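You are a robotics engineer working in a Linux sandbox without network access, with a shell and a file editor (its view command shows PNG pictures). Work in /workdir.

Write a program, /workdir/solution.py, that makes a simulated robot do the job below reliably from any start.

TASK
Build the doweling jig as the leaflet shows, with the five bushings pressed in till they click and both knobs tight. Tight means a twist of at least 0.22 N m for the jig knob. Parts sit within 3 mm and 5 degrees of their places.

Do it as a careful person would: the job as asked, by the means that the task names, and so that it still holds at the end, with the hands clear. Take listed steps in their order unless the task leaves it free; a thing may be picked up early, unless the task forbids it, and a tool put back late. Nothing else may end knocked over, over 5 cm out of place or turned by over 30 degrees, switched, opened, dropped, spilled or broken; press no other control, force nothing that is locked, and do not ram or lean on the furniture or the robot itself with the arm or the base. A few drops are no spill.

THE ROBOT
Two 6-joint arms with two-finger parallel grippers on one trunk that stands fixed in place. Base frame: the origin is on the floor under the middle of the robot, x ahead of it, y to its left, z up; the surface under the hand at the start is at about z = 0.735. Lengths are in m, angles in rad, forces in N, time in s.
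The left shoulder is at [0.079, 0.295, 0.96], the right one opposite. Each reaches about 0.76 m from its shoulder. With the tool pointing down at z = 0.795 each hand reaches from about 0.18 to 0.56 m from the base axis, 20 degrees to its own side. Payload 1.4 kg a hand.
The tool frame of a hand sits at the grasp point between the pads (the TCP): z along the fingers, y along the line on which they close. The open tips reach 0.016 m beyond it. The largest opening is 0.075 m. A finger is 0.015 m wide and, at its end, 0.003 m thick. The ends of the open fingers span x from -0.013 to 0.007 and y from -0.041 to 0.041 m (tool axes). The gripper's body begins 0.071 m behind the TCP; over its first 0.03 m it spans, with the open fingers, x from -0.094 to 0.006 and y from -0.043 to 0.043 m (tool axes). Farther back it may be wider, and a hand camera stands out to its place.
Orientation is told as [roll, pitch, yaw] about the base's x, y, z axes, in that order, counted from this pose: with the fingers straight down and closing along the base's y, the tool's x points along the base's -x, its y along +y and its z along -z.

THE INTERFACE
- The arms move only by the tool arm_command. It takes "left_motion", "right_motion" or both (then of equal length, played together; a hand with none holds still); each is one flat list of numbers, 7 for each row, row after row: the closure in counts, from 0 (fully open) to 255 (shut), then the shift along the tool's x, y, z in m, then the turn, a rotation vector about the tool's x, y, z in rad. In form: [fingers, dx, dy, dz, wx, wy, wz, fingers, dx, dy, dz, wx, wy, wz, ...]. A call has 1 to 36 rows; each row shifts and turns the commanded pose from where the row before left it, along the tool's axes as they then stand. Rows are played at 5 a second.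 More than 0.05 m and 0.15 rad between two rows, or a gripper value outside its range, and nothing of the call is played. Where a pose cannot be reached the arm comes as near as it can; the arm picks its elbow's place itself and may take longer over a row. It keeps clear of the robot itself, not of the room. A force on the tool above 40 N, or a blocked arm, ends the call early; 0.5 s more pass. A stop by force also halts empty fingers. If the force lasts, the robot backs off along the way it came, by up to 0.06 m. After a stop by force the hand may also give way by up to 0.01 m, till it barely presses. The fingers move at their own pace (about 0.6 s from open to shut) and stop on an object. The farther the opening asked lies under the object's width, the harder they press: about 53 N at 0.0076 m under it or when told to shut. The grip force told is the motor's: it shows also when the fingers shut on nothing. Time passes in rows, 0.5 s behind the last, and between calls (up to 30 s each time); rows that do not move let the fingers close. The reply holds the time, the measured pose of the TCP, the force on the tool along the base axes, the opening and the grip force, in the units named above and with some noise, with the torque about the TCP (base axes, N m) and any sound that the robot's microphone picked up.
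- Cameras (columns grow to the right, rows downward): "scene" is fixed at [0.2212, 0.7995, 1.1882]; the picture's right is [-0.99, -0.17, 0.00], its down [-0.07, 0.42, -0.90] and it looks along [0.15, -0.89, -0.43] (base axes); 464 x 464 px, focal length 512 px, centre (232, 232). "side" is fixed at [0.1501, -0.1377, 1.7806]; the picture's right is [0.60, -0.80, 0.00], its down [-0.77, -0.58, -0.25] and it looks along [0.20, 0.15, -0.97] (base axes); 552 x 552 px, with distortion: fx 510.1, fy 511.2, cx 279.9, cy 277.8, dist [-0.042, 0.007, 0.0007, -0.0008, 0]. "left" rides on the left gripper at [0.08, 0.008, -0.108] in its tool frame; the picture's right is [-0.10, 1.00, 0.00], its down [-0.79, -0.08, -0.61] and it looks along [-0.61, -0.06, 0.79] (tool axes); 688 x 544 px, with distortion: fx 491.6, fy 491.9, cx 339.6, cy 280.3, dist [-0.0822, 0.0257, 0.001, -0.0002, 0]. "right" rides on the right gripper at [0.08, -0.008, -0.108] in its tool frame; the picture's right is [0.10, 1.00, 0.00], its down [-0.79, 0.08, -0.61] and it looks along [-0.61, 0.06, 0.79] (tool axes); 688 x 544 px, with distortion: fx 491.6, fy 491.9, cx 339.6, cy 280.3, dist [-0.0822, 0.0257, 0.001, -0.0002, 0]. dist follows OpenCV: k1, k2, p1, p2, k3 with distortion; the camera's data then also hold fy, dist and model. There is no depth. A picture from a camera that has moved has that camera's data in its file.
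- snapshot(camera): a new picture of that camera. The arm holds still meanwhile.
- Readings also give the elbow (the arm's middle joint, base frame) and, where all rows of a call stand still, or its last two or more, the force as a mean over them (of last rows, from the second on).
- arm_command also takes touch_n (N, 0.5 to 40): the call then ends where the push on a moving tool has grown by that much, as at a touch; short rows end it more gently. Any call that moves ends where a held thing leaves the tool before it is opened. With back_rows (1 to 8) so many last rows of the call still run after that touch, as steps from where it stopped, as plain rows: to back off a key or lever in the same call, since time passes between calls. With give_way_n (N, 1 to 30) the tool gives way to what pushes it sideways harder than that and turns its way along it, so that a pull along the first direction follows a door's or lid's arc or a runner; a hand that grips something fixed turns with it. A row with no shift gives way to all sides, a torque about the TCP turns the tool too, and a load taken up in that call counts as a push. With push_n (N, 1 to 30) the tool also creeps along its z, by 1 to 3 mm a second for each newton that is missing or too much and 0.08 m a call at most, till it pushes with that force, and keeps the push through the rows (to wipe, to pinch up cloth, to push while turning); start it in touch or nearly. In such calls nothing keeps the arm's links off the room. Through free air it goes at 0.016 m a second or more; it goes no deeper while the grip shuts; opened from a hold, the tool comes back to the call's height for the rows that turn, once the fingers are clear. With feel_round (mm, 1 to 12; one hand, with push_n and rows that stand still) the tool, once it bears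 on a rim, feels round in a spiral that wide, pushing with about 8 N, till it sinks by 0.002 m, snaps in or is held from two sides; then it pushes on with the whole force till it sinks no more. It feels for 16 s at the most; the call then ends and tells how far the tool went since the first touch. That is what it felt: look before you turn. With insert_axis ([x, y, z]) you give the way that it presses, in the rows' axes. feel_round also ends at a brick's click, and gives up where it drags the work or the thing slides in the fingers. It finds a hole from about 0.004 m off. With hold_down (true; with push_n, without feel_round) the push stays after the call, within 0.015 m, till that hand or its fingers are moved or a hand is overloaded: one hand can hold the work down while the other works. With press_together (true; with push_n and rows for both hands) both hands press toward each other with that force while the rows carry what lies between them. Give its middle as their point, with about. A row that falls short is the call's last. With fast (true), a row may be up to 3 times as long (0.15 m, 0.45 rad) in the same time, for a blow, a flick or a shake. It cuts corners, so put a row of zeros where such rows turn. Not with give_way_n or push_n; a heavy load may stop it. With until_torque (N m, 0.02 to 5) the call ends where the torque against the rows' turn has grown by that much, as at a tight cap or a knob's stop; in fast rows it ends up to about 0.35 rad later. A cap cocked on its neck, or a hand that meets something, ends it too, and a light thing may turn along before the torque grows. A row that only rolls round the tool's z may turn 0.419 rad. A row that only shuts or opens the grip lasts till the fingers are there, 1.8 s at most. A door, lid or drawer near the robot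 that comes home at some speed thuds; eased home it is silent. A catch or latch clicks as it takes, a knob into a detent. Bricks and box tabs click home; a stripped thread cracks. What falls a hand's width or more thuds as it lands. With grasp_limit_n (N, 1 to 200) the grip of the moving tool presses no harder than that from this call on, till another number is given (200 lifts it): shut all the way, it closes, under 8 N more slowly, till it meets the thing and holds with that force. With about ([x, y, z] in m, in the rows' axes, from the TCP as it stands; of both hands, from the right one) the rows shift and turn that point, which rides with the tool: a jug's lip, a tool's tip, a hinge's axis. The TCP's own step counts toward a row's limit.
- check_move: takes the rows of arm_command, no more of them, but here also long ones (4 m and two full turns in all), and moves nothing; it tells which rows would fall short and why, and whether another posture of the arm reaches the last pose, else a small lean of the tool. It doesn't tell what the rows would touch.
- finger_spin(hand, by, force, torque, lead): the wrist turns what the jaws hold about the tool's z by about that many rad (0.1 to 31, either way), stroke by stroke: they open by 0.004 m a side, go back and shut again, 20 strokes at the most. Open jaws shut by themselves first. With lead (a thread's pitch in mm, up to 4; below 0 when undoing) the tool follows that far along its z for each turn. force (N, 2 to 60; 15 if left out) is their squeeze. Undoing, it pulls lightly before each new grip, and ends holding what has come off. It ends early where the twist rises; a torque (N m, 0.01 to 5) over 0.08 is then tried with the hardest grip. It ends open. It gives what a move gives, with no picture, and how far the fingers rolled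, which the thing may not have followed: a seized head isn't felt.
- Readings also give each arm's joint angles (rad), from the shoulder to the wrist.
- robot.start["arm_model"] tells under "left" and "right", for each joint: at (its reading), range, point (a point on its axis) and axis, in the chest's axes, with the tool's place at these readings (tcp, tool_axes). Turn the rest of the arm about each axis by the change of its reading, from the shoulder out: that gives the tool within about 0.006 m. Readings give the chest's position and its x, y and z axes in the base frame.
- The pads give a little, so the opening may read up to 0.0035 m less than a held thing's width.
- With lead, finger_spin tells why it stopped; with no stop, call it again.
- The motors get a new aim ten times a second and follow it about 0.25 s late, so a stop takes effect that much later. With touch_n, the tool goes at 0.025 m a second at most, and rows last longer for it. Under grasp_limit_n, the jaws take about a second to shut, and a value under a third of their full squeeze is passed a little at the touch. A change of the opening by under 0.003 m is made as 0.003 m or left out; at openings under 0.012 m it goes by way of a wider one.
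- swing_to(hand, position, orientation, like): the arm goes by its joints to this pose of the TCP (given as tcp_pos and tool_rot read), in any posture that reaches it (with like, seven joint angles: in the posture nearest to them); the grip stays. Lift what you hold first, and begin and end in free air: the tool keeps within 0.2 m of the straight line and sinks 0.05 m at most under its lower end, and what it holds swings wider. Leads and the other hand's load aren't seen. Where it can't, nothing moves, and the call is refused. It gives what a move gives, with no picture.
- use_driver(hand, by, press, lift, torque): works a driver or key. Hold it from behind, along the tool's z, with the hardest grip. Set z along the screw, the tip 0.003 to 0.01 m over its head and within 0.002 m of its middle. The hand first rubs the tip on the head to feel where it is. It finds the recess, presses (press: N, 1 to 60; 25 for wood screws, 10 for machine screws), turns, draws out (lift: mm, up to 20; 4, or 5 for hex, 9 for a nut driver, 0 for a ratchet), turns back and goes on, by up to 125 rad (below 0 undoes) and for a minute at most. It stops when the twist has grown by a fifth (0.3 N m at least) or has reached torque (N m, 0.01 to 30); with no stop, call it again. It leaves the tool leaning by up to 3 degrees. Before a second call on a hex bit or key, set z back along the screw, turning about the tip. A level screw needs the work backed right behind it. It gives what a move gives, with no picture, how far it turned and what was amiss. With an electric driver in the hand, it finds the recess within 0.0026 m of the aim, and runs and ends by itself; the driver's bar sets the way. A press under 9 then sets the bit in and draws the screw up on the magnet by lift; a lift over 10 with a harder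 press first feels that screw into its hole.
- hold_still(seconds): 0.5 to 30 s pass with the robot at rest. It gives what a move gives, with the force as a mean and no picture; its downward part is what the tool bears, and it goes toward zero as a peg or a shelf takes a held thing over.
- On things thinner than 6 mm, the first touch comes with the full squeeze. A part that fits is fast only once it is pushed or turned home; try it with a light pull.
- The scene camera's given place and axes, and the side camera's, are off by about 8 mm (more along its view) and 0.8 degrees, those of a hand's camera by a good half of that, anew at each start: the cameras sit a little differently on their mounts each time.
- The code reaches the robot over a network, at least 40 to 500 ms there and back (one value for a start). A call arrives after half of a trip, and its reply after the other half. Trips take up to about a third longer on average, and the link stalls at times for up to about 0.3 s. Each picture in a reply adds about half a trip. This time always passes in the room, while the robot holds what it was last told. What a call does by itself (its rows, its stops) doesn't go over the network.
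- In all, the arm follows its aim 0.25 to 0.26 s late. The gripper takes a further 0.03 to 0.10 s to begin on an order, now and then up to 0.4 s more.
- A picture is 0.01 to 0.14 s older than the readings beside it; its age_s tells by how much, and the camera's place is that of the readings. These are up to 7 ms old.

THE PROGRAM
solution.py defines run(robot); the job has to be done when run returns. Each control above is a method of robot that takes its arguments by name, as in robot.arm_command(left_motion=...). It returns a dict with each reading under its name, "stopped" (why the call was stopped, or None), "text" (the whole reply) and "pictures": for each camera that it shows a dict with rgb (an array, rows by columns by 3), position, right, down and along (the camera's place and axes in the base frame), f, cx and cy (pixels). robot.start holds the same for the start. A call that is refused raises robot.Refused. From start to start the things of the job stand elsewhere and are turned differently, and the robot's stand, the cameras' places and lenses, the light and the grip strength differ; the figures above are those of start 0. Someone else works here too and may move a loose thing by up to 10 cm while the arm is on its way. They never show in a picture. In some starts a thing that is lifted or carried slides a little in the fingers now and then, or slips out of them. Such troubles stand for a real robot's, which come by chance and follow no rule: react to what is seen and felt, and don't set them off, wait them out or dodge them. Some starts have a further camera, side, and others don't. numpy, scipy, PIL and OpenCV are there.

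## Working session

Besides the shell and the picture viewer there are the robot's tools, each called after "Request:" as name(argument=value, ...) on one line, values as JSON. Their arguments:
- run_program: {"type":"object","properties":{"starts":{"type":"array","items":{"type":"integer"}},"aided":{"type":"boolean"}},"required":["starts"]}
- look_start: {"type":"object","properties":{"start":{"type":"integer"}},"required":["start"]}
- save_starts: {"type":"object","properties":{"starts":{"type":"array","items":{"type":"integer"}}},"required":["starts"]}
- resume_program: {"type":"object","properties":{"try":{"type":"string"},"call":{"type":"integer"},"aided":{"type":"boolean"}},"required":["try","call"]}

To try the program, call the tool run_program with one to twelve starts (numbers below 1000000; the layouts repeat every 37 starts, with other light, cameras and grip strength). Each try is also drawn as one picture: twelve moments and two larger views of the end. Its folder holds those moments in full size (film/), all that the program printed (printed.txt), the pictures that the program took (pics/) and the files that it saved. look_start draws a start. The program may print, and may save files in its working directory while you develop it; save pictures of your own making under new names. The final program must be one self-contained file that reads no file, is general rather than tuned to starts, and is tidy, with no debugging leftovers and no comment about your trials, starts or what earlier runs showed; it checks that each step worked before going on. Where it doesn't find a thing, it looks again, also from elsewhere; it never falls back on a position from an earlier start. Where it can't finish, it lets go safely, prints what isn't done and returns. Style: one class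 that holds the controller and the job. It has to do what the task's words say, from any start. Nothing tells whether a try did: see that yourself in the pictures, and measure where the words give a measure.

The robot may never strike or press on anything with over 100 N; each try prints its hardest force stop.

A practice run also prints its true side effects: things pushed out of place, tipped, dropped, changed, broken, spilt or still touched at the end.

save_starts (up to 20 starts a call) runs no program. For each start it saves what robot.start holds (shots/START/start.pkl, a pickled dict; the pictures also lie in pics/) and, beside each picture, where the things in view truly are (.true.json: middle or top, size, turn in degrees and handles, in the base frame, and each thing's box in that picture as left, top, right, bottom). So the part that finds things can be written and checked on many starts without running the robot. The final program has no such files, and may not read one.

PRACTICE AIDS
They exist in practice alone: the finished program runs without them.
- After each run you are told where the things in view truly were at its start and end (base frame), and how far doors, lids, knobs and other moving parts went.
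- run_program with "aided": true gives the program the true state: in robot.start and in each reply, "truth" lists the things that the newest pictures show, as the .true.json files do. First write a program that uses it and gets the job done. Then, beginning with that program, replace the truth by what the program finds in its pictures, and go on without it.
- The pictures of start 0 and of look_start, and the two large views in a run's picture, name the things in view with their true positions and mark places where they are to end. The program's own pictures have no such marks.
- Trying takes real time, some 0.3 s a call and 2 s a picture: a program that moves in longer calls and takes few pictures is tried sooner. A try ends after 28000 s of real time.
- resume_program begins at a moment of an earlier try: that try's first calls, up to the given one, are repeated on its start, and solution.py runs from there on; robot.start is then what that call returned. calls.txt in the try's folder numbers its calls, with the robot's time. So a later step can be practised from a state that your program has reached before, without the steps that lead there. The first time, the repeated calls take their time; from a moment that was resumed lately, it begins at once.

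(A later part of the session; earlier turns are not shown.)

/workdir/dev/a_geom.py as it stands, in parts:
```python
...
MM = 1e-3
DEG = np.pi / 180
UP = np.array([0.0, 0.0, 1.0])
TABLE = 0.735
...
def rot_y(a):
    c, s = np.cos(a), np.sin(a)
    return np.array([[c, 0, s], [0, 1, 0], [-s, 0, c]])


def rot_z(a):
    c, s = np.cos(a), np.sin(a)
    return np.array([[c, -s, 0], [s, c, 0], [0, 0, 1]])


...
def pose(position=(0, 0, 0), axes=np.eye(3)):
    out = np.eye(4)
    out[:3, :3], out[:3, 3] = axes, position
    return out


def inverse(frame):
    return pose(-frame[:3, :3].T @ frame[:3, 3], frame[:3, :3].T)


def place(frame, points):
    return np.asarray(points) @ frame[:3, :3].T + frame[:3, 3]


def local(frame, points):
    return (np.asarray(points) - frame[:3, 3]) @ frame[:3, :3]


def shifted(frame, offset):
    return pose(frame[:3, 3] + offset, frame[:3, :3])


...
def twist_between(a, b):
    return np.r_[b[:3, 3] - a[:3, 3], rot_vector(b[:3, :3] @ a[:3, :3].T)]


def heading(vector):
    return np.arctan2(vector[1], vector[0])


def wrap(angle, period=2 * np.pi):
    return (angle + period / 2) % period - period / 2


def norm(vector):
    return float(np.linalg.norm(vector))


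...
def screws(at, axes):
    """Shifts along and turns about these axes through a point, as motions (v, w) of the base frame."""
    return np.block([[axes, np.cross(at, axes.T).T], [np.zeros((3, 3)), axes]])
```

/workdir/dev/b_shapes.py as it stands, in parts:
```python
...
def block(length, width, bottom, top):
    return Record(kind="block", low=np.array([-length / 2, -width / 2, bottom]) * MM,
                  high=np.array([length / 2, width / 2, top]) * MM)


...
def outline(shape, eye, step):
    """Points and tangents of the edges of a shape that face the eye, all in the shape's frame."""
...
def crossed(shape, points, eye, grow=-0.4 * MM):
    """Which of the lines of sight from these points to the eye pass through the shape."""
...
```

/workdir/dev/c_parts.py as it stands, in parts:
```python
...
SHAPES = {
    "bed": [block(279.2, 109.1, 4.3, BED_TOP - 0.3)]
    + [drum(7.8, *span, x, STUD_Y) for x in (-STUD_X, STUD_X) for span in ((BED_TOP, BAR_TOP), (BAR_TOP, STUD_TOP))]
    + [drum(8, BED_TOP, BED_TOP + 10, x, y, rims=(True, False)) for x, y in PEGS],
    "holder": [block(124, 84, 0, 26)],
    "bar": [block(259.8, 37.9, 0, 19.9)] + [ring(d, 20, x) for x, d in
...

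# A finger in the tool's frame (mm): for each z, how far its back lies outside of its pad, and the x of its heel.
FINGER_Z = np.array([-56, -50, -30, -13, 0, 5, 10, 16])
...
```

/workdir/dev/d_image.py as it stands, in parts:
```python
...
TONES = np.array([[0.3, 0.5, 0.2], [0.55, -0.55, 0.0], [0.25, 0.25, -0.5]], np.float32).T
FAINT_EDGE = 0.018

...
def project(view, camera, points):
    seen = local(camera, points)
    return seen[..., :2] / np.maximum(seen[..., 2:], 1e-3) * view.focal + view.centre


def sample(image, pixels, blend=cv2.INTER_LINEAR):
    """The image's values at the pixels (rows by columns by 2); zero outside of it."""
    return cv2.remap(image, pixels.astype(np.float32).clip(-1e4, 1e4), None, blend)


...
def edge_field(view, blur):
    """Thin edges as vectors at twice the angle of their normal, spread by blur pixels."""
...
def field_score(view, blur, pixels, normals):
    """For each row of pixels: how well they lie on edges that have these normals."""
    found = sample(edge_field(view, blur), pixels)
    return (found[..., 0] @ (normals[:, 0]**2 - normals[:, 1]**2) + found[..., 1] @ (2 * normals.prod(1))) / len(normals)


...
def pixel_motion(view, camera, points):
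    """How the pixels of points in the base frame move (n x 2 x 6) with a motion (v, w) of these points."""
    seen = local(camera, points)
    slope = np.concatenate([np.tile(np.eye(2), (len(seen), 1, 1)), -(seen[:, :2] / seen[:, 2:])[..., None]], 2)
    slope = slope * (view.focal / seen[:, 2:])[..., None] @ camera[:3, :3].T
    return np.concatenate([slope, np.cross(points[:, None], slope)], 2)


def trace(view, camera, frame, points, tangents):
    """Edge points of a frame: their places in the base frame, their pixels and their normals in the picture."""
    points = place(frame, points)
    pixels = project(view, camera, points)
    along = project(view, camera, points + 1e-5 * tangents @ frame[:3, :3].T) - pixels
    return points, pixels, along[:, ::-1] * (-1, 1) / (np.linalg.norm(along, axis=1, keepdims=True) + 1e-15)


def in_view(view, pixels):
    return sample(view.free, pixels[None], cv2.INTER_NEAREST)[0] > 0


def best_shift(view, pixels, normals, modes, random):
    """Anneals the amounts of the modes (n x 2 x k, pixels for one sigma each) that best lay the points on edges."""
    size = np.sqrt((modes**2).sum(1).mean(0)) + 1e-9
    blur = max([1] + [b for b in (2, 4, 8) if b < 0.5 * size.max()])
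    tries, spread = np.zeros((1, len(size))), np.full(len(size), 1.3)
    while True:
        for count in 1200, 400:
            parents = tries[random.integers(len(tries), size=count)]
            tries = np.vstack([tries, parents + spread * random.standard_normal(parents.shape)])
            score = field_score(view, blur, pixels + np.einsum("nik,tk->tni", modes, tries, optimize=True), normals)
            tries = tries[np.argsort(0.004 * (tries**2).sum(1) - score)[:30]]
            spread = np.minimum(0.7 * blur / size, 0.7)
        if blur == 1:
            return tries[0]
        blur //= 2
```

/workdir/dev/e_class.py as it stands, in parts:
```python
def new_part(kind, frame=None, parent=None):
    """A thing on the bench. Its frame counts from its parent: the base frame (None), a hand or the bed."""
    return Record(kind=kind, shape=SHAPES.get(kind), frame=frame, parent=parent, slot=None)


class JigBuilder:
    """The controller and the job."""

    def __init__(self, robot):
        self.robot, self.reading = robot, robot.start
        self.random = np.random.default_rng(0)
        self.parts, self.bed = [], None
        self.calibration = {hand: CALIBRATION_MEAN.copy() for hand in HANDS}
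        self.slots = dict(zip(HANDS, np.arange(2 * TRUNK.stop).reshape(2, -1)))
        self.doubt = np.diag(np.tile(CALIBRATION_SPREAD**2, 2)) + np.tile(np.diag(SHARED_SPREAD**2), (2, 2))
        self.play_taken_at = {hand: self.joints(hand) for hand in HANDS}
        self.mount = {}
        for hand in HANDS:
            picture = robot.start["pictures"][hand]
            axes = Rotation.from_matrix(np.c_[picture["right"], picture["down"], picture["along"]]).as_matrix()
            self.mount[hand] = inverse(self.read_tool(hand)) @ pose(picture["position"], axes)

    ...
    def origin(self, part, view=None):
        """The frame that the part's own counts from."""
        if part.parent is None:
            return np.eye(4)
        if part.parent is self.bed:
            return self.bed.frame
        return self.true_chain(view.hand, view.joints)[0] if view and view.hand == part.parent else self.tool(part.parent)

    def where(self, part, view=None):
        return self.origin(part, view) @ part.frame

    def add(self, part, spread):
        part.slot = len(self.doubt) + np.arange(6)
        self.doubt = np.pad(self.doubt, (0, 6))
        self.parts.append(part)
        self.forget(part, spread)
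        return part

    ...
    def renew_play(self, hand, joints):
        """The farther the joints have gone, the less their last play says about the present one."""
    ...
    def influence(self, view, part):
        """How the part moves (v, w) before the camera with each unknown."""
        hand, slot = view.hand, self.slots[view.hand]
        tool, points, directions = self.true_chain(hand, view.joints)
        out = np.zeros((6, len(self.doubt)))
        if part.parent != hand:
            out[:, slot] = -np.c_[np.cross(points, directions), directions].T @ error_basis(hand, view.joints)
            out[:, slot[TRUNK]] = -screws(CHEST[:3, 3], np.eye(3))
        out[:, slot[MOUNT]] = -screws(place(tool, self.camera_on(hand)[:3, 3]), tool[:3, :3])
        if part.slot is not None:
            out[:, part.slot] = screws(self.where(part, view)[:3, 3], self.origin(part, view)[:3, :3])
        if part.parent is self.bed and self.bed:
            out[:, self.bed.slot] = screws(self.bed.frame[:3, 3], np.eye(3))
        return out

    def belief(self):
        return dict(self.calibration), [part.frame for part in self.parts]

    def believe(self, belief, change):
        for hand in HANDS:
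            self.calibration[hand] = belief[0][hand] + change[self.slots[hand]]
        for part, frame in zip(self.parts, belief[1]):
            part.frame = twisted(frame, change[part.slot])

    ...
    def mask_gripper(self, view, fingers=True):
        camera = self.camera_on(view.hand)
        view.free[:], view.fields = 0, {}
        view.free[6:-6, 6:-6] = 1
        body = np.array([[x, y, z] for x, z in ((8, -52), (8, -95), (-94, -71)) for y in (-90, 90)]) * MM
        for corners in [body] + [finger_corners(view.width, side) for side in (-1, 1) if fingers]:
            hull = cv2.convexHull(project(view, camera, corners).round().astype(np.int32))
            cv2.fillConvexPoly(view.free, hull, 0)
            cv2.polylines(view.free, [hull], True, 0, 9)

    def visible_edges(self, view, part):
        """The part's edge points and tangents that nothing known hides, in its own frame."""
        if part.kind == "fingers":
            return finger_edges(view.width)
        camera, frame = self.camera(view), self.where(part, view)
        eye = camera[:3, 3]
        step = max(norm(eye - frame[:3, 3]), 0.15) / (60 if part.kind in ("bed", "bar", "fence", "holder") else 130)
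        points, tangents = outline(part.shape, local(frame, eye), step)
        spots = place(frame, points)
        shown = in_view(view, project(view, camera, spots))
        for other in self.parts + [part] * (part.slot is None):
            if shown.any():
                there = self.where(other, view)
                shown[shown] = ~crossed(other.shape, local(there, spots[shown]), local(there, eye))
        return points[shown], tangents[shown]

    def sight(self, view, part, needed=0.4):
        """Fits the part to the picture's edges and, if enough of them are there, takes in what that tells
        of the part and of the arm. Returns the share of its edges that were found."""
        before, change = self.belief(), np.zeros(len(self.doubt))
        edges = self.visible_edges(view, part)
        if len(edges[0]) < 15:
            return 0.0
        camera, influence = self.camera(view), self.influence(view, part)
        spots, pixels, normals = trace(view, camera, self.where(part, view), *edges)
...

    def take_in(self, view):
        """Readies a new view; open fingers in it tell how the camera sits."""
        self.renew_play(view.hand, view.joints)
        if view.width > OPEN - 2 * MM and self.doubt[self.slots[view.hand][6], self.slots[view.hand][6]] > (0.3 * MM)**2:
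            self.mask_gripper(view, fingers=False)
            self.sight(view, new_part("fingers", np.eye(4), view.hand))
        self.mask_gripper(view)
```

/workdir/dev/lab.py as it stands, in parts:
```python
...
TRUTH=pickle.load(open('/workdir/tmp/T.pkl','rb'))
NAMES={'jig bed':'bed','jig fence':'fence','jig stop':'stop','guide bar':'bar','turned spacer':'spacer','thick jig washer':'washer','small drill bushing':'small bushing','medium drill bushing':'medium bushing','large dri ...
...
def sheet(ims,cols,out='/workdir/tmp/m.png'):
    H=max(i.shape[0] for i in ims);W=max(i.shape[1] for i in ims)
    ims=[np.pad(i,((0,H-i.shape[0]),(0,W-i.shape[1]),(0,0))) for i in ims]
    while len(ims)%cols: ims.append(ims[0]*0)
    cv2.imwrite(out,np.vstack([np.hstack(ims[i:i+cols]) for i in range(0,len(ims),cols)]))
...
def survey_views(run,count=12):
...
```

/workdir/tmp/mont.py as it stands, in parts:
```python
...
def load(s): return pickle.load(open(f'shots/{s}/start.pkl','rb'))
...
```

View /workdir/tmp/m.png

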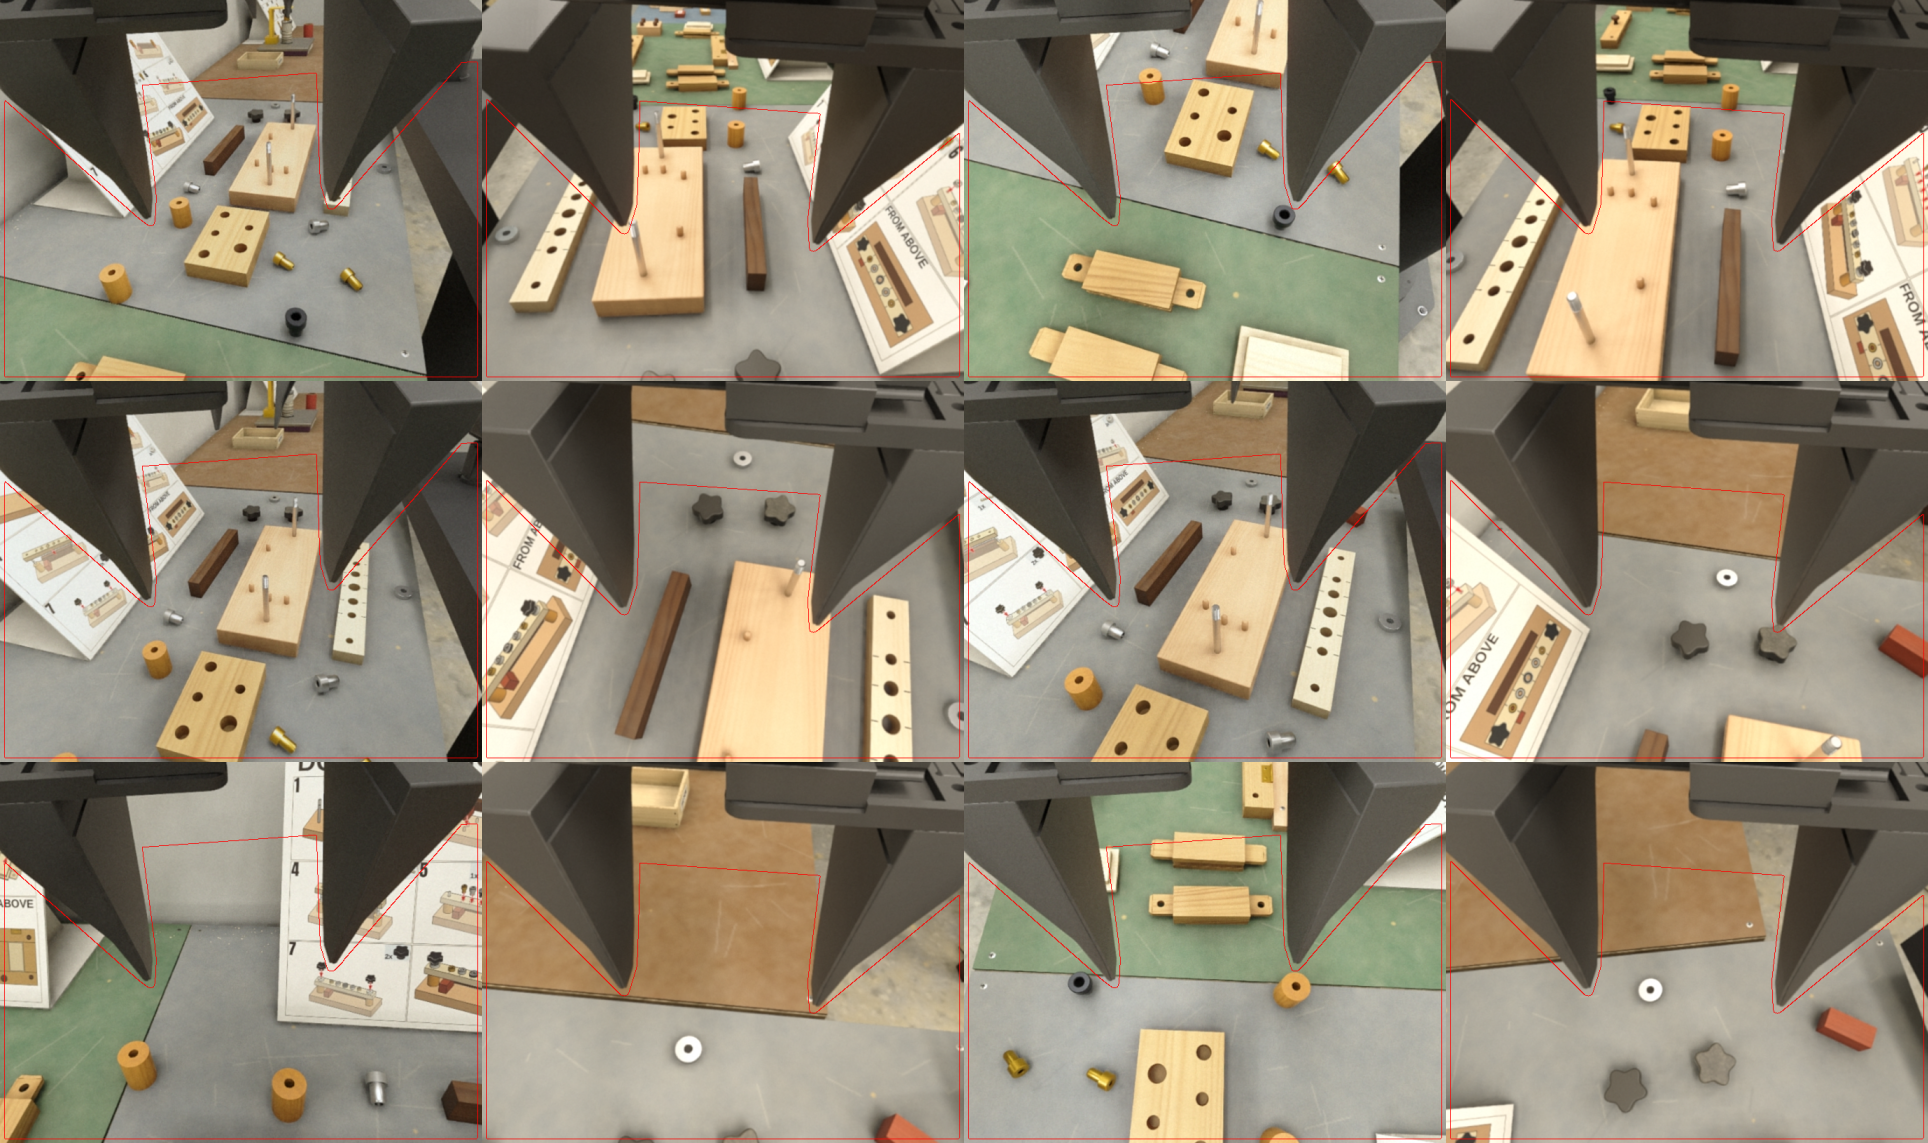

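```bash
cd /workdir; python3 - <<'E'
s=open('dev/d_image.py').read()
s+='''# A map of the bench from above, in cells of 2.5 mm.
CELL = 2.5 * MM
BENCH = np.dstack(np.meshgrid(np.arange(0.11, 0.86, CELL), np.arange(-0.74, 0.48, CELL), indexing="ij"))


def bench_at(height):
    return np.dstack([BENCH, np.full(BENCH.shape[:2], TABLE + height)])


def footprint_peaks(values, known, size, yaws, count):
    """The best places (score, x, y, yaw) for a rectangle that is high in the map and low all around."""
    half = int((np.hypot(*size) / 2 + 0.022) / CELL)
    cells = np.dstack(np.mgrid[-half:half + 1, -half:half + 1]) * CELL
    best, best_yaw = np.full(values.shape, -9.0), np.zeros(values.shape)
    for yaw in yaws:
        gap = (abs(cells @ rot_z(yaw)[:2, :2]) - np.array(size) / 2).max(2)
        inner, outer = gap < 0, (gap > 0.007) & (gap < 0.02)
        kernel = (inner / inner.sum() - outer / outer.sum()).astype(np.float32)
        score = cv2.filter2D(((values - 0.3) * known).astype(np.float32), -1, kernel, borderType=cv2.BORDER_CONSTANT)
        best, best_yaw = np.maximum(best, score), np.where(score > best, yaw, best_yaw)
    peaks = np.argwhere(best >= cv2.dilate(best, np.ones((9, 9))))
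    return sorted(((best[i, j], *BENCH[i, j], best_yaw[i, j]) for i, j in peaks if best[i, j] > 0.1), reverse=True)[:count]


'''
open('dev/d_image.py','w').write(s)
s=open('dev/e_class.py').read()
s=s.replace("for x, z in ((8, -52), (8, -95), (-94, -71))","for x, z in ((8, -52), (8, -95), (-70, -66))")
s=s.replace('''    def take_in(self, view):''','''    def nudge(self, view, part, frame):
        """Takes in that the view shows the part roughly at this frame."""
        now, lever = self.where(part, view), self.doubt @ self.influence(view, part).T
        basis = screws(now[:3, 3], np.eye(3))
        rough = basis @ np.diag(np.repeat([6 * MM, 3 * DEG], 3)**2) @ basis.T
        gain = lever @ np.linalg.inv(self.influence(view, part) @ lever + rough)
        self.believe(self.belief(), gain @ basis @ twist_between(now, frame))
        self.doubt = self.doubt - gain @ lever.T

    def take_in(self, view):''')
open('dev/e_class.py','w').write(s)
E
cat > dev/f_find.py <<'E'

    # ------------------------------------------------------------ finding things

    def bench_map(self, views, height, but=()):
        """Seen from above: how wood-coloured and how rich in edges the bench is at this height, and where that
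        is known. Things already found are left out."""
        points = bench_at(height)
        total = np.zeros(points.shape, np.float32)
        for view in views:
            camera = self.camera(view)
            free, flat = view.free.copy(), points.reshape(-1, 3)
            for part in self.parts:
                corners = place(self.where(part, view), outline(part.shape[:1], UP, 0.01)[0])
                if part not in but and local(camera, corners)[:, 2].min() > 0.02:
                    corners = np.vstack([corners, corners * (1, 1, 0) + TABLE * UP]) if part.parent is None else corners
                    paint_out(free, project(view, camera, corners), 7)
            pixels, away = project(view, camera, points), camera[:3, 3] - points
            distance = np.linalg.norm(away, axis=2)
            weight = sample(free, pixels, cv2.INTER_NEAREST) * (away[..., 2] > 0.5 * distance) * away[..., 2] / distance**3
            weight[weight > 0] *= ~crossed(PLINTH, points[weight > 0], camera[:3, 3], 5 * MM)
            colour = np.log(sample(cv2.blur(view.rgb, (3, 3)), pixels) + np.float32(10))
            warmth = colour[..., 0] - colour[..., 2]
            if weight.any():
                wood = np.clip((warmth - np.percentile(warmth[weight > 0], 15) - 0.07) / 0.08, 0, 1)
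                edges = sample(cv2.GaussianBlur(np.linalg.norm(edge_field(view, 0), axis=2)**2, (0, 0), 3), pixels)
                total += weight[..., None] * np.dstack([wood, np.minimum(7 * edges, 1), np.ones_like(wood)])
        return *(total[..., :2] / (total[..., 2:] + 1e-9)).transpose(2, 0, 1), total[..., 2] > 0

    def find_bed(self, view):
        """Finds the bed, and which way round it lies, in a view whose own place may still be rough."""
        wood, _, known = self.bench_map([view], 0.02, but=self.parts)
        before, doubt, best = self.belief(), self.doubt, None
        for _, x, y, yaw in footprint_peaks(wood, known, (0.285, 0.115), np.arange(0, np.pi, 4 * DEG), 2):
            for turn in yaw, yaw + np.pi:
                if self.bed_seen and abs(wrap(turn - heading(self.bed.frame[:3, 0]))) > 1:
                    continue
                self.doubt, frame = doubt.copy(), pose((x, y, TABLE), rot_z(turn))
                self.bed.frame = self.bed.frame if self.bed_seen else frame
                self.nudge(view, self.bed, frame)
                share = self.sight(view, self.bed)
                if share > (best[0] if best else 0.5):
                    best = share, self.belief(), self.doubt
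                self.believe(before, np.zeros(len(doubt)))
        self.doubt = best[2] if best else doubt
        if best:
            self.believe(best[1], np.zeros(len(doubt)))
            self.bed_seen = True
        return best and best[0]
E
python3 - <<'E'
s=open('/workdir/dev/d_image.py').read()
s=s.replace('''def best_shift(''','''def paint_out(free, pixels, rim):
    hull = cv2.convexHull(pixels.clip(-5000, 5000).round().astype(np.int32))
    cv2.fillConvexPoly(free, hull, 0)
    cv2.polylines(free, [hull], True, 0, rim)


def best_shift(''')
open('/workdir/dev/d_image.py','w').write(s)
s=open('/workdir/dev/e_class.py').read()
s=s.replace('''            hull = cv2.convexHull(project(view, camera, corners).round().astype(np.int32))
            cv2.fillConvexPoly(view.free, hull, 0)
            cv2.polylines(view.free, [hull], True, 0, 9)
''','''            paint_out(view.free, project(view, camera, corners), 9)
''')
s=s.replace('''        for other in self.parts + [part] * (part.slot is None):''','''        shown[shown] = ~crossed(PLINTH, spots[shown], eye, 3 * MM)
        for other in self.parts + [part] * (part.slot is None):''')
s=s.replace("    return Record(kind=kind, shape=SHAPES.get(kind), frame=frame, parent=parent, slot=None)","    return Record(identity=object(), kind=kind, shape=SHAPES.get(kind), frame=frame, parent=parent, slot=None)")
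s=s.replace('''        self.mount = {}
''','''        self.bed, self.bed_seen = self.add(new_part("bed", pose((0, 0, TABLE))), on_bench(0.1, 0.5)), False
        self.mount = {}
''').replace("self.parts, self.bed = [], None","self.parts = []").replace("if part.parent is self.bed and self.bed:","if part.parent is self.bed:")
s=s.replace('''class JigBuilder:''','''def on_bench(shift, turn):
    """The spread of a pose that is free only along the bench."""
    return np.array([shift, shift, 0.4 * MM, 0.1 * DEG, 0.1 * DEG, turn])


class JigBuilder:''')
open('/workdir/dev/e_class.py','w').write(s)
s=open('/workdir/dev/c_parts.py').read()
s=s.replace('''# A finger in''','''PLINTH = [block(360, 860, 792, 857)]

# A finger in''')
open('/workdir/dev/c_parts.py','w').write(s)
E
cat > tmp/t7.py <<'E'
exec(open('/workdir/dev/lab.py').read())
ims=[]
for s in (0,1,3,8,13,17,20,27,29,30,35,36):
    t0=time.time(); J,V=survey_views(f'007_start{s}')
    for v in V: J.take_in(v)
    sh=[]
    for i,v in enumerate(V):
        J.renew_play(v.hand,v.joints); sh.append((J.find_bed(v) or 0) if i<2 else J.sight(v,J.bed,0.55))
    T=[t for t in TRUTH[s] if t['name']=='jig bed'][0]
    print(s,np.array(sh),(J.bed.frame[:2,3]-T['centre'][:2])/MM,round(wrap(heading(J.bed.frame[:3,0])-T['yaw']*DEG)/DEG,1),round(time.time()-t0,1))
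    w,e,k=J.bench_map(V,0.008); ims.append((np.dstack([e,e*0.8+0.2*~k,w])*255).astype(np.uint8)[::-1,::-1])
sheet(ims,4)
E
python3 tmp/t7.py
```

```text
0 [0.88 0.   0.87 0.87 0.87 0.88 0.81 0.   0.98 0.   0.9  0.  ] [-6.46  3.33] 0.2 3.6
1 [0.   0.82 0.   0.91 0.91 0.88 0.82 0.84 0.   0.   0.   0.9 ] [-6.94 11.64] 2.1 3.7
3 [0.   0.87 0.   0.88 0.79 0.88 0.75 0.   0.9  0.   0.   0.  ] [-6.2   7.69] 1.7 3.5
8 [0.   0.92 0.   0.9  0.81 0.85 0.83 0.82 0.86 0.   0.   0.  ] [0.31 3.86] 1.4 3.6
13 [0.   0.89 0.   0.89 0.83 0.87 0.83 0.9  0.83 0.   0.   0.  ] [ 0.59 -2.33] 0.4 3.7
17 [0.   0.85 0.   0.83 0.83 0.85 0.87 0.79 0.88 0.   0.   0.86] [ 8.14 -1.16] 0.1 3.7
20 [0.82 0.92 0.84 0.92 0.83 0.85 0.84 0.   0.85 0.   0.82 0.  ] [6.45 1.48] 0.7 3.4
27 [0.   0.91 0.   0.89 0.83 0.89 0.88 0.86 0.89 0.87 0.   0.88] [-9.17 -8.78] -0.5 3.9
29 [0.   0.87 0.   0.79 0.76 0.83 0.81 0.8  0.   0.   0.   0.  ] [-6.34 -8.19] -0.5 3.8
30 [0.   0.91 0.   0.93 0.82 0.82 0.86 0.85 0.92 0.91 0.   0.89] [-12.44  -7.79] -0.7 3.9
35 [0.   0.87 0.   0.86 0.85 0.86 0.86 0.79 0.94 0.   0.   0.  ] [-3.42 -3.09] 0.0 4.0
36 [0.   0.88 0.   0.87 0.83 0.85 0.83 0.76 0.84 0.   0.   0.85] [-0.4   0.14] -0.1 4.1
```

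View /workdir/tmp/m.png

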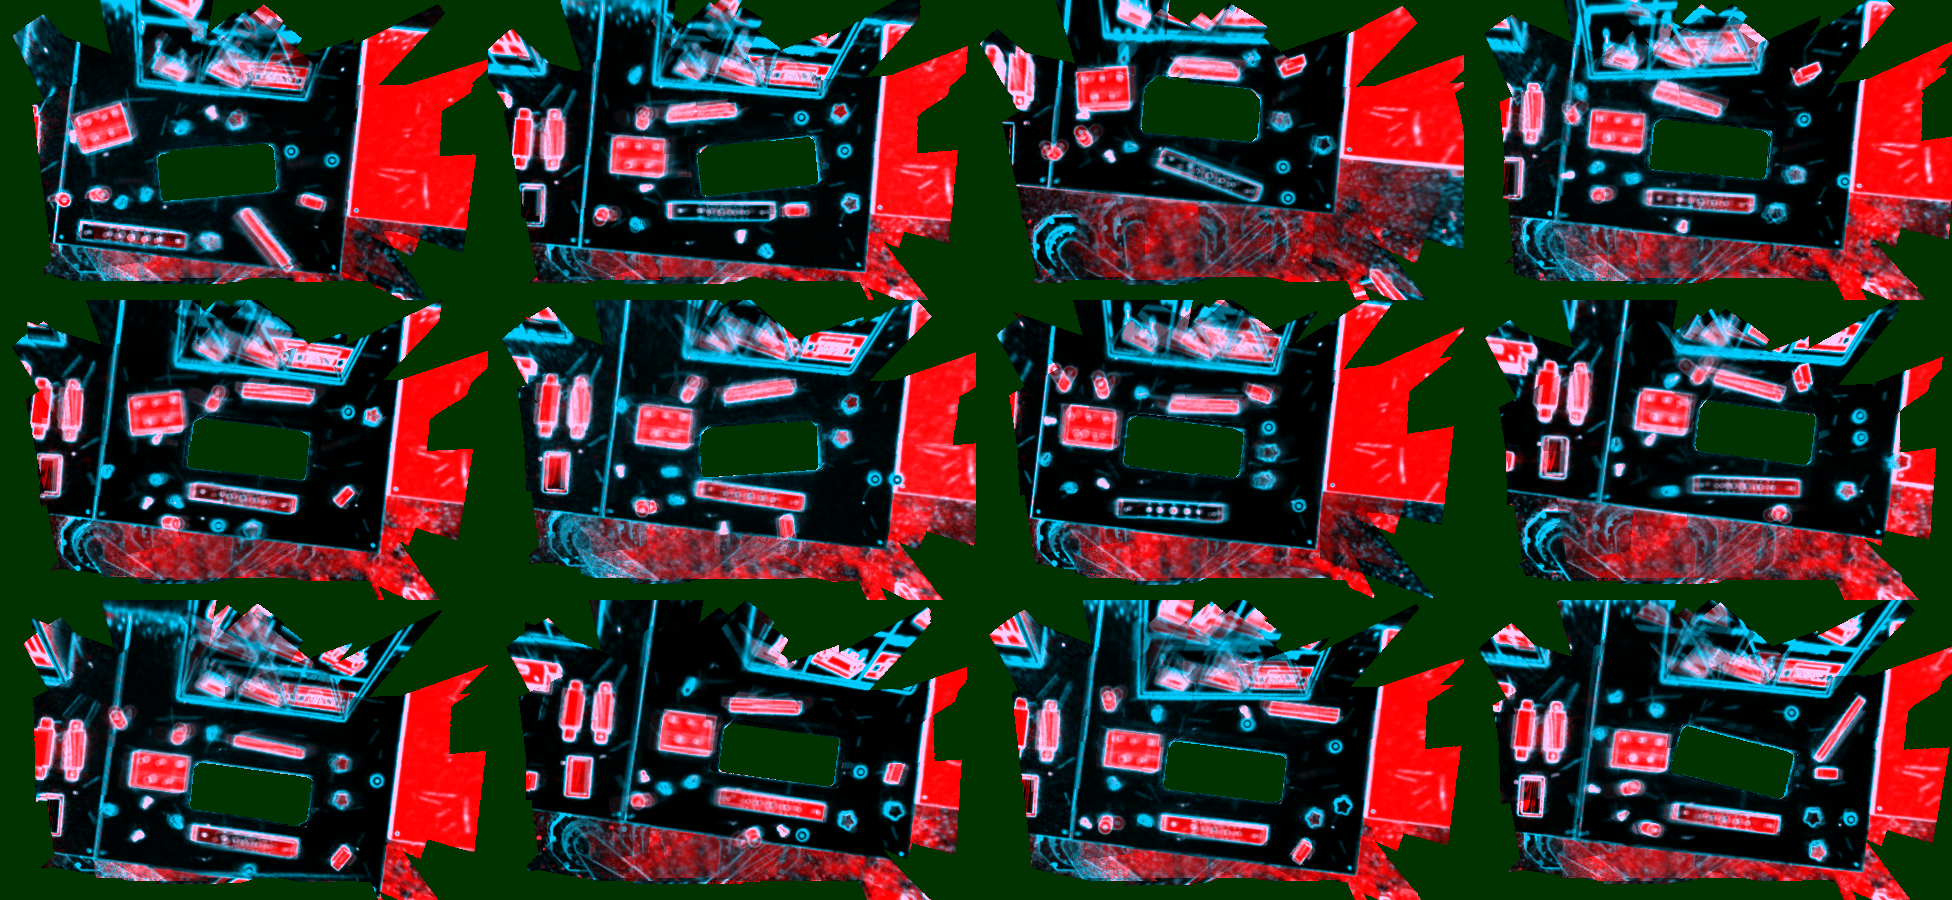

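```bash
cd /workdir; python3 - <<'E'
s=open('dev/f_find.py').read()
s=s.replace('''how wood-coloured and how rich in edges the bench is at this height, and where that
        is known. Things already found are left out."""''','''how warm in colour, how pale and how rich in edges the bench is at this height, and
        where that is known. Things already found are left out."""''')
s=s.replace("total = np.zeros(points.shape, np.float32)","total = np.zeros((*points.shape[:2], 4), np.float32)")
s=s.replace("free, flat = view.free.copy(), points.reshape(-1, 3)","free = view.free.copy()")
i=s.index("            colour = np.log"); j=s.index("    def find_bed")
s=s[:i]+'''            if weight.any():
                colour = np.log(sample(cv2.blur(view.rgb, (3, 3)), pixels) + np.float32(10))
                warmth, light = colour[..., 0] - colour[..., 2], colour[..., 1]
                warmth -= np.percentile(warmth[weight > 0], 15)
                light -= np.median(light[(weight > 0) & (warmth < 0.04)])
                edges = sample(cv2.GaussianBlur(np.linalg.norm(edge_field(view, 0), axis=2)**2, (0, 0), 3), pixels)
                layers = np.dstack([(warmth - 0.07) / 0.08, (light - 0.18) / 0.1, 7 * edges, np.ones_like(light)])
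                total += weight[..., None] * layers.clip(0, 1)
        warm, pale, edgy = (total[..., :3] / (total[..., 3:] + 1e-9)).transpose(2, 0, 1)
        return Record(warm=warm, pale=pale, edgy=edgy, wood=np.maximum(warm, pale), known=total[..., 3] > 0)

'''+s[j:]
s=s.replace("wood, _, known = self.bench_map([view], 0.02, but=self.parts)","bench = self.bench_map([view], 0.02, but=self.parts)").replace("footprint_peaks(wood, known,","footprint_peaks(bench.wood, bench.known,")
s+='''
    def best_views(self, views, spot, count=3):
        """The views that show this spot of the bench best."""
        around = spot + 0.014 * np.array([[0, 0, 0], [1, 0, 0], [-1, 0, 0], [0, 1, 0], [0, -1, 0]])
        rated = []
        for view in views:
            camera = self.camera(view)
            eye = camera[:3, 3]
            shown = in_view(view, project(view, camera, around))
            shown[shown] = ~self.hidden(around[shown], eye, view)
            if shown.sum() >= 3:
                rated.append((shown.mean()**2 * (eye[2] - spot[2])**0.5 / norm(eye - spot)**1.5, len(rated), view))
        return [view for rating, _, view in sorted(rated, reverse=True)[:count] if rating > 0.45 * max(rated)[0]]

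    def match(self, views, kind, frames, reach):
        """Of these frames, each shifted along the bench by up to reach, the one whose edges fit best: (score, frame)."""
        shifts = np.mgrid[-7:8, -7:8].reshape(2, -1).T * reach / 7
        best = 0.0, frames[0]
        for frame in frames:
            score, total = 0.0, 0.0
            for view in views:
                edges = self.visible_edges(view, new_part(kind, frame))
                if len(edges[0]) >= 15:
                    camera = self.camera(view)
                    spots, pixels, normals = trace(view, camera, frame, *edges)
                    moved = pixels + np.einsum("nik,tk->tni", pixel_motion(view, camera, spots)[..., :2], shifts)
                    score += field_score(view, 1.5, moved, normals) * len(spots)
                    total += len(spots)
            if total and score.max() / (total + 20) > best[0]:
                best = score.max() / (total + 20), shifted(frame, np.r_[shifts[score.argmax()], 0])
        return best

    def tint(self, view, kind, frame):
        """The thing's colour against the bench around it: lightness, redness and yellowness, as logs of ratios."""
        camera = self.camera(view)
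        rim = project(view, camera, place(frame, outline(SHAPES[kind], local(frame, camera[:3, 3]), 0.002)[0]))
        inside = np.ones_like(view.free)
        paint_out(inside, rim.mean(0) + 0.75 * (rim - rim.mean(0)), 1)
        near = cv2.distanceTransform(inside, cv2.DIST_L2, 3)
        own, ground = (np.log(view.rgb[mask & (view.free > 0)] + 8.0) @ TINTS for mask in (near == 0, (near > 12) & (near < 45)))
        if min(len(own), len(ground)) < 10:
            return None
        ground = ground[ground[:, 1] + ground[:, 2] <= np.median(ground[:, 1] + ground[:, 2])]
        return np.median(own, 0) - np.median(ground, 0)
'''
open('dev/f_find.py','w').write(s)
s=open('dev/e_class.py').read()
i=s.index("        shown[shown] = ~crossed(PLINTH"); j=s.index("    def sight(")
s=s[:i]+'''        shown[shown] = ~crossed(part.shape, points[shown], local(frame, eye)) & ~self.hidden(spots[shown], eye, view, part)
        return points[shown], tangents[shown]

    def hidden(self, spots, eye, view, but=None):
        """Which of the spots lie behind the robot's plinth or a known thing."""
        behind = crossed(PLINTH, spots, eye, 3 * MM)
        if len(spots):
            middle = spots.mean(0)
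            sight, size = eye - middle, np.linalg.norm(spots - middle, axis=1).max()
            for other in self.parts:
                there = self.where(other, view)
                away = there[:3, 3] - middle
                away -= sight * np.clip(away @ sight / (sight @ sight), 0, 1)
                if other is not but and away @ away < (size + RADIUS[other.kind])**2:
                    behind |= crossed(other.shape, local(there, spots), local(there, eye))
        return behind

'''+s[j:]
open('dev/e_class.py','w').write(s)
s=open('dev/d_image.py').read()
s=s.replace("FAINT_EDGE =","TINTS = np.array([[0.3, 0.5, 0.2], [1, -1, 0], [0, 1, -1]]).T\nFAINT_EDGE =")
open('dev/d_image.py','w').write(s)
s=open('dev/c_parts.py').read()
s=s.replace('''PLINTH =''','''RADIUS = {kind: np.linalg.norm(outline(shape, UP, 0.005)[0], axis=1).max() for kind, shape in SHAPES.items()}


def rest(height=0, tip=0, centre=0, step=360, period=360):
    """Frames of a thing that lies on the bench, tipped about its y, for all its turns about the vertical."""
    lying = pose((0, 0, TABLE + height * MM), rot_y(tip * DEG))
    lying[0, 3] -= centre * MM
    return [pose(axes=rot_z(yaw * DEG)) @ lying for yaw in np.arange(0, period, step)]


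RESTS = {
    "stop": rest(step=12, period=180), "spacer": rest(), "washer": rest(), "knob": rest(step=12, period=72),
    "small bushing": rest(8.35, 79, -4.4, 15), "medium bushing": rest(9.8, 79, -4.4, 15), "large bushing": rest(18),
}
PLINTH =''')
open('dev/c_parts.py','w').write(s)
E
cat > tmp/t8.py <<'E'
exec(open('/workdir/dev/lab.py').read())
rows=[]
for s in map(int,sys.argv[2:]):
    t0=time.time(); J,V=survey_views(f'007_start{s}')
    for v in V: J.take_in(v)
    for i in(1,6,3,4,5,0,2,7,8,9,10,11):
        v=V[i]; J.renew_play(v.hand,v.joints); (J.find_bed(v) or print('nobed',i)) if i in(1,6) else J.sight(v,J.bed,0.55)
    T=[t for t in TRUTH[s] if t['name']=='jig bed'][0]; G=J.bed.frame@inverse(pose((*T['centre'][:2],TABLE),rot_z(T['yaw']*DEG)))
    tr=[(NAMES[t['name']],place(G,t['centre'])) for t in TRUTH[s] if t['name'] in NAMES]
    def label(p):
        d,k=min((norm(c[:2]-p[:2]),k) for k,c in tr); return (k if d<0.02 else '-'),d
    b=J.bench_map(V,0.012); out=[]
    for kind,size in(('bar',(0.262,0.04)),('holder',(0.126,0.086)),('fence',(0.172,0.026))):
        c=[]
        for sc,x,y,yaw in footprint_peaks(b.wood,b.known,size,np.arange(0,np.pi,4*DEG),4):
            vs=J.best_views(V,np.array([x,y,TABLE+0.02]))
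            m,f=J.match(vs,kind,[pose((x,y,TABLE),rot_z(yaw+a*DEG)) for a in np.arange(-5,5.1,1.25)],0.009); c.append((m,sc,f,vs))
        c.sort(key=lambda k:-k[0]); m,sc,f,vs=c[0]; p=J.add(new_part(kind,f),on_bench(0.003,0.02)); sh=[J.sight(v,p,0.55) for v in V]
        out.append(f'{kind} {m:.2f}/{c[1][0]:.2f} {label(p.frame[:3,3])[1]/MM:.0f}mm {J.tint(vs[0],kind,p.frame)}')
    print(s,' | '.join(out),round(time.time()-t0,1))
    b=J.bench_map(V,0.008); pk=footprint_peaks(np.maximum(b.edgy,b.warm),b.known,(0.026,0.026),[0],60); found=0
    for rank,(sc,x,y,_) in enumerate(pk):
        sp=np.array([x,y,TABLE+0.01]); vs=J.best_views(V,sp); lab,d=label(sp); r={}
        if not vs: continue
        for kind,fr in RESTS.items():
            m,f=J.match(vs,kind,[shifted(f,(x,y,0)) for f in fr],0.0085); t=[J.tint(v,kind,f) for v in vs]; t=[k for k in t if k is not None]
            r[kind]=(m,np.mean(t,0) if t else np.zeros(3),label(f[:3,3]))
        rows.append((s,rank,sc,x,y,lab,d,len(vs),r))
    print(len(pk),round(time.time()-t0,1))
pickle.dump(rows,open(sys.argv[1],'wb'))
E
export OMP_NUM_THREADS=1 OPENBLAS_NUM_THREADS=1; python3 tmp/t8.py tmp/r1.pkl 0 1 3 8 13 17 > tmp/o1 & python3 tmp/t8.py tmp/r2.pkl 20 27 29 30 35 36 > tmp/o2; wait; cat tmp/o1 tmp/o2
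```

```text
0 bar 0.63/0.28 2mm [0.4  0.01 0.06] | holder 0.65/0.23 2mm [0.21 0.17 0.35] | fence 0.66/0.18 2mm [-0.37  0.23  0.21] 8.0
60 39.3
1 bar 0.68/0.39 2mm [ 0.42 -0.03  0.06] | holder 0.76/0.22 84mm [0.29 0.15 0.33] | fence 0.78/0.22 6mm [-0.95  0.35  0.32] 8.1
60 37.8
nobed 6
3 bar 0.62/0.21 7mm [ 0.24  0.01 -0.02] | holder 0.69/0.26 78mm [0.17 0.01 0.22] | fence 0.62/0.35 7mm [-1.    0.31  0.27] 7.9
60 35.4
8 bar 0.72/0.26 2mm [0.48 0.03 0.08] | holder 0.58/0.19 4mm [0.27 0.19 0.37] | fence 0.52/0.24 3mm [-0.45  0.29  0.28] 6.6
60 29.5
13 bar 0.70/0.24 5mm [0.52 0.04 0.08] | holder 0.59/0.31 6mm [0.26 0.12 0.31] | fence 0.79/0.28 2mm [-0.48  0.31  0.3 ] 8.0
60 42.0
17 bar 0.62/0.18 2mm [0.49 0.05 0.09] | holder 0.77/0.30 107mm [0.29 0.19 0.36] | fence 0.73/0.22 2mm [-0.53  0.33  0.32] 8.1
60 41.0
20 bar 0.56/0.22 1mm [ 0.42 -0.03  0.07] | holder 0.66/0.27 4mm [0.23 0.16 0.34] | fence 0.57/0.27 3mm [-0.47  0.27  0.27] 8.1
60 38.8
27 bar 0.70/0.25 2mm [0.37 0.02 0.08] | holder 0.79/0.21 69mm [0.24 0.16 0.34] | fence 0.82/0.49 1mm [-0.47  0.3   0.3 ] 6.3
60 37.4
29 bar 0.66/0.32 4mm [0.43 0.03 0.1 ] | holder 0.59/0.25 2mm [0.28 0.11 0.27] | fence 0.80/0.24 2mm [-0.38  0.28  0.26] 7.8
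60 37.8
30 bar 0.62/0.19 1mm [0.48 0.06 0.11] | holder 0.68/0.42 112mm [0.29 0.19 0.35] | fence 0.77/0.28 4mm [-0.53  0.32  0.28] 7.0
60 30.4
35 bar 0.65/0.31 3mm [0.45 0.06 0.11] | holder 0.63/0.27 4mm [0.29 0.14 0.29] | fence 0.69/0.30 3mm [-0.58  0.33  0.28] 5.6
60 24.3
36 bar 0.72/0.33 3mm [0.49 0.07 0.12] | holder 0.81/0.26 2mm [0.27 0.17 0.35] | fence 0.60/0.28 3mm [-0.47  0.34  0.29] 7.5
60 36.6
```

```bash
cd /workdir; cat > tmp/t9.py <<'E'
import pickle,numpy as np
np.set_printoptions(precision=2,suppress=True,linewidth=170)
R=pickle.load(open('tmp/r1.pkl','rb'))+pickle.load(open('tmp/r2.pkl','rb'))
for kind in R[0][-1]:
    best={}
    for r in R:
        m,t,(lab,d)=r[-1][kind]
        if lab==kind:
            key=(r[0],round(r[3]*15),round(r[4]*15))
            if not any(k[0]==r[0] and np.hypot(v[3]-r[3],v[4]-r[4])<0.04 and v[-1][kind][0]>m for k,v in enumerate([]) ): best.setdefault(r[0],[]).append(r)
    pos=[]
    for s,l in best.items():
        keep=[]
        for r in sorted(l,key=lambda r:-r[-1][kind][0]):
            if all(np.hypot(k[3]-r[3],k[4]-r[4])>0.035 for k in keep): keep.append(r)
        pos+=keep
    M=np.array([r[-1][kind][0] for r in pos]); Tn=np.array([r[-1][kind][1] for r in pos])
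    print(kind,len(pos),'score',np.sort(M)[:6],np.median(M).round(2),'rank max',max(r[1] for r in pos),'blob min',round(min(r[2] for r in pos),2),'d max',round(max(r[6] for r in pos),3),'tint',Tn.min(0),Tn.max(0))
    lo,hi=Tn.min(0)-[.25,.08,.08],Tn.max(0)+[.25,.08,.08]
    neg=sorted([(round(r[-1][kind][0],2),r[-1][kind][2][0],r[0],round(r[3],2),round(r[4],2)) for r in R if r[-1][kind][2][0]!=kind and (r[-1][kind][1]>lo).all() and (r[-1][kind][1]<hi).all()],reverse=True)
    print('    neg',[(float(a),b,c,float(d),float(e)) for a,b,c,d,e in neg[:5]])
    print('    other kinds on it',sorted([(float(round(v[0]-r[-1][kind][0],2)),k) for r in pos for k,v in r[-1].items() if k!=kind],reverse=True)[:3])
E
python3 tmp/t9.py
```

```text
stop 12 score [0.27 0.28 0.29 0.31 0.33 0.41] 0.43 rank max 12 blob min 0.58 d max 0.019 tint [-0.79  0.48  0.21] [-0.17  0.68  0.33]
    neg [(0.19, '-', 8, 0.69, -0.39), (0.14, '-', 3, 0.71, -0.33)]
    other kinds on it [(-0.04, 'washer'), (-0.07, 'small bushing'), (-0.07, 'knob')]
spacer 24 score [0.5  0.53 0.62 0.64 0.64 0.68] 0.76 rank max 16 blob min 0.57 d max 0.01 tint [-0.45  0.22  0.49] [-0.07  0.37  0.8 ]
    neg [(0.07, 'small bushing', 3, 0.57, 0.21)]
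    other kinds on it [(-0.2, 'washer'), (-0.3, 'washer'), (-0.31, 'knob')]
washer 23 score [0.53 0.59 0.65 0.65 0.66 0.66] 0.7 rank max 50 blob min 0.37 d max 0.01 tint [-0.18 -0.03 -0.05] [0.53 0.02 0.02]
    neg [(0.35, 'medium bushing', 1, 0.67, 0.11), (0.33, 'knob', 30, 0.32, -0.42), (0.3, 'medium bushing', 13, 0.36, 0.04), (0.29, 'medium bushing', 30, 0.39, 0.03), (0.29, 'medium bushing', 27, 0.5, 0.1)]
    other kinds on it [(-0.16, 'large bushing'), (-0.21, 'large bushing'), (-0.26, 'large bushing')]
knob 24 score [0.13 0.18 0.18 0.19 0.2  0.26] 0.52 rank max 54 blob min 0.31 d max 0.02 tint [-0.94  0.03  0.02] [-0.21  0.05  0.09]
    neg [(0.23, 'washer', 36, 0.32, -0.48), (0.23, '-', 29, 0.61, -0.06), (0.22, 'medium bushing', 36, 0.59, -0.0), (0.22, 'large bushing', 29, 0.34, 0.21), (0.22, '-', 36, 0.75, -0.45)]
    other kinds on it [(0.11, 'small bushing'), (0.09, 'medium bushing'), (0.08, 'small bushing')]
small bushing 24 score [0.18 0.19 0.21 0.22 0.22 0.23] 0.3 rank max 12 blob min 0.6 d max 0.009 tint [-0.65  0.09  0.19] [-0.02  0.26  1.17]
    neg [(0.33, '-', 3, 0.48, -0.45), (0.29, '-', 27, 0.42, -0.6), (0.28, '-', 35, 0.76, 0.42), (0.28, '-', 29, 0.75, 0.4), (0.25, '-', 30, 0.72, -0.34)]
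    other kinds on it [(0.03, 'washer'), (0.01, 'knob'), (0.0, 'washer')]
medium bushing 24 score [0.17 0.2  0.2  0.21 0.22 0.23] 0.28 rank max 16 blob min 0.51 d max 0.01 tint [-0.24  0.01  0.01] [0.1  0.03 0.04]
    neg [(0.44, '-', 20, 0.76, -0.29), (0.36, '-', 36, 0.69, -0.46), (0.35, '-', 0, 0.8, 0.13), (0.33, '-', 1, 0.31, 0.35), (0.32, '-', 36, 0.85, -0.59)]
    other kinds on it [(0.04, 'small bushing'), (0.03, 'washer'), (0.03, 'washer')]
large bushing 12 score [0.28 0.45 0.54 0.57 0.61 0.61] 0.63 rank max 11 blob min 0.58 d max 0.017 tint [-1.47 -0.02 -0.05] [-0.79  0.02 -0.02]
    neg [(0.23, 'knob', 30, 0.34, -0.52), (0.17, '-', 27, 0.46, -0.59), (0.16, '-', 0, 0.85, 0.15), (0.11, '-', 8, 0.29, 0.28), (0.1, '-', 8, 0.82, 0.03)]
    other kinds on it [(0.0, 'medium bushing'), (-0.04, 'washer'), (-0.05, 'small bushing')]
```

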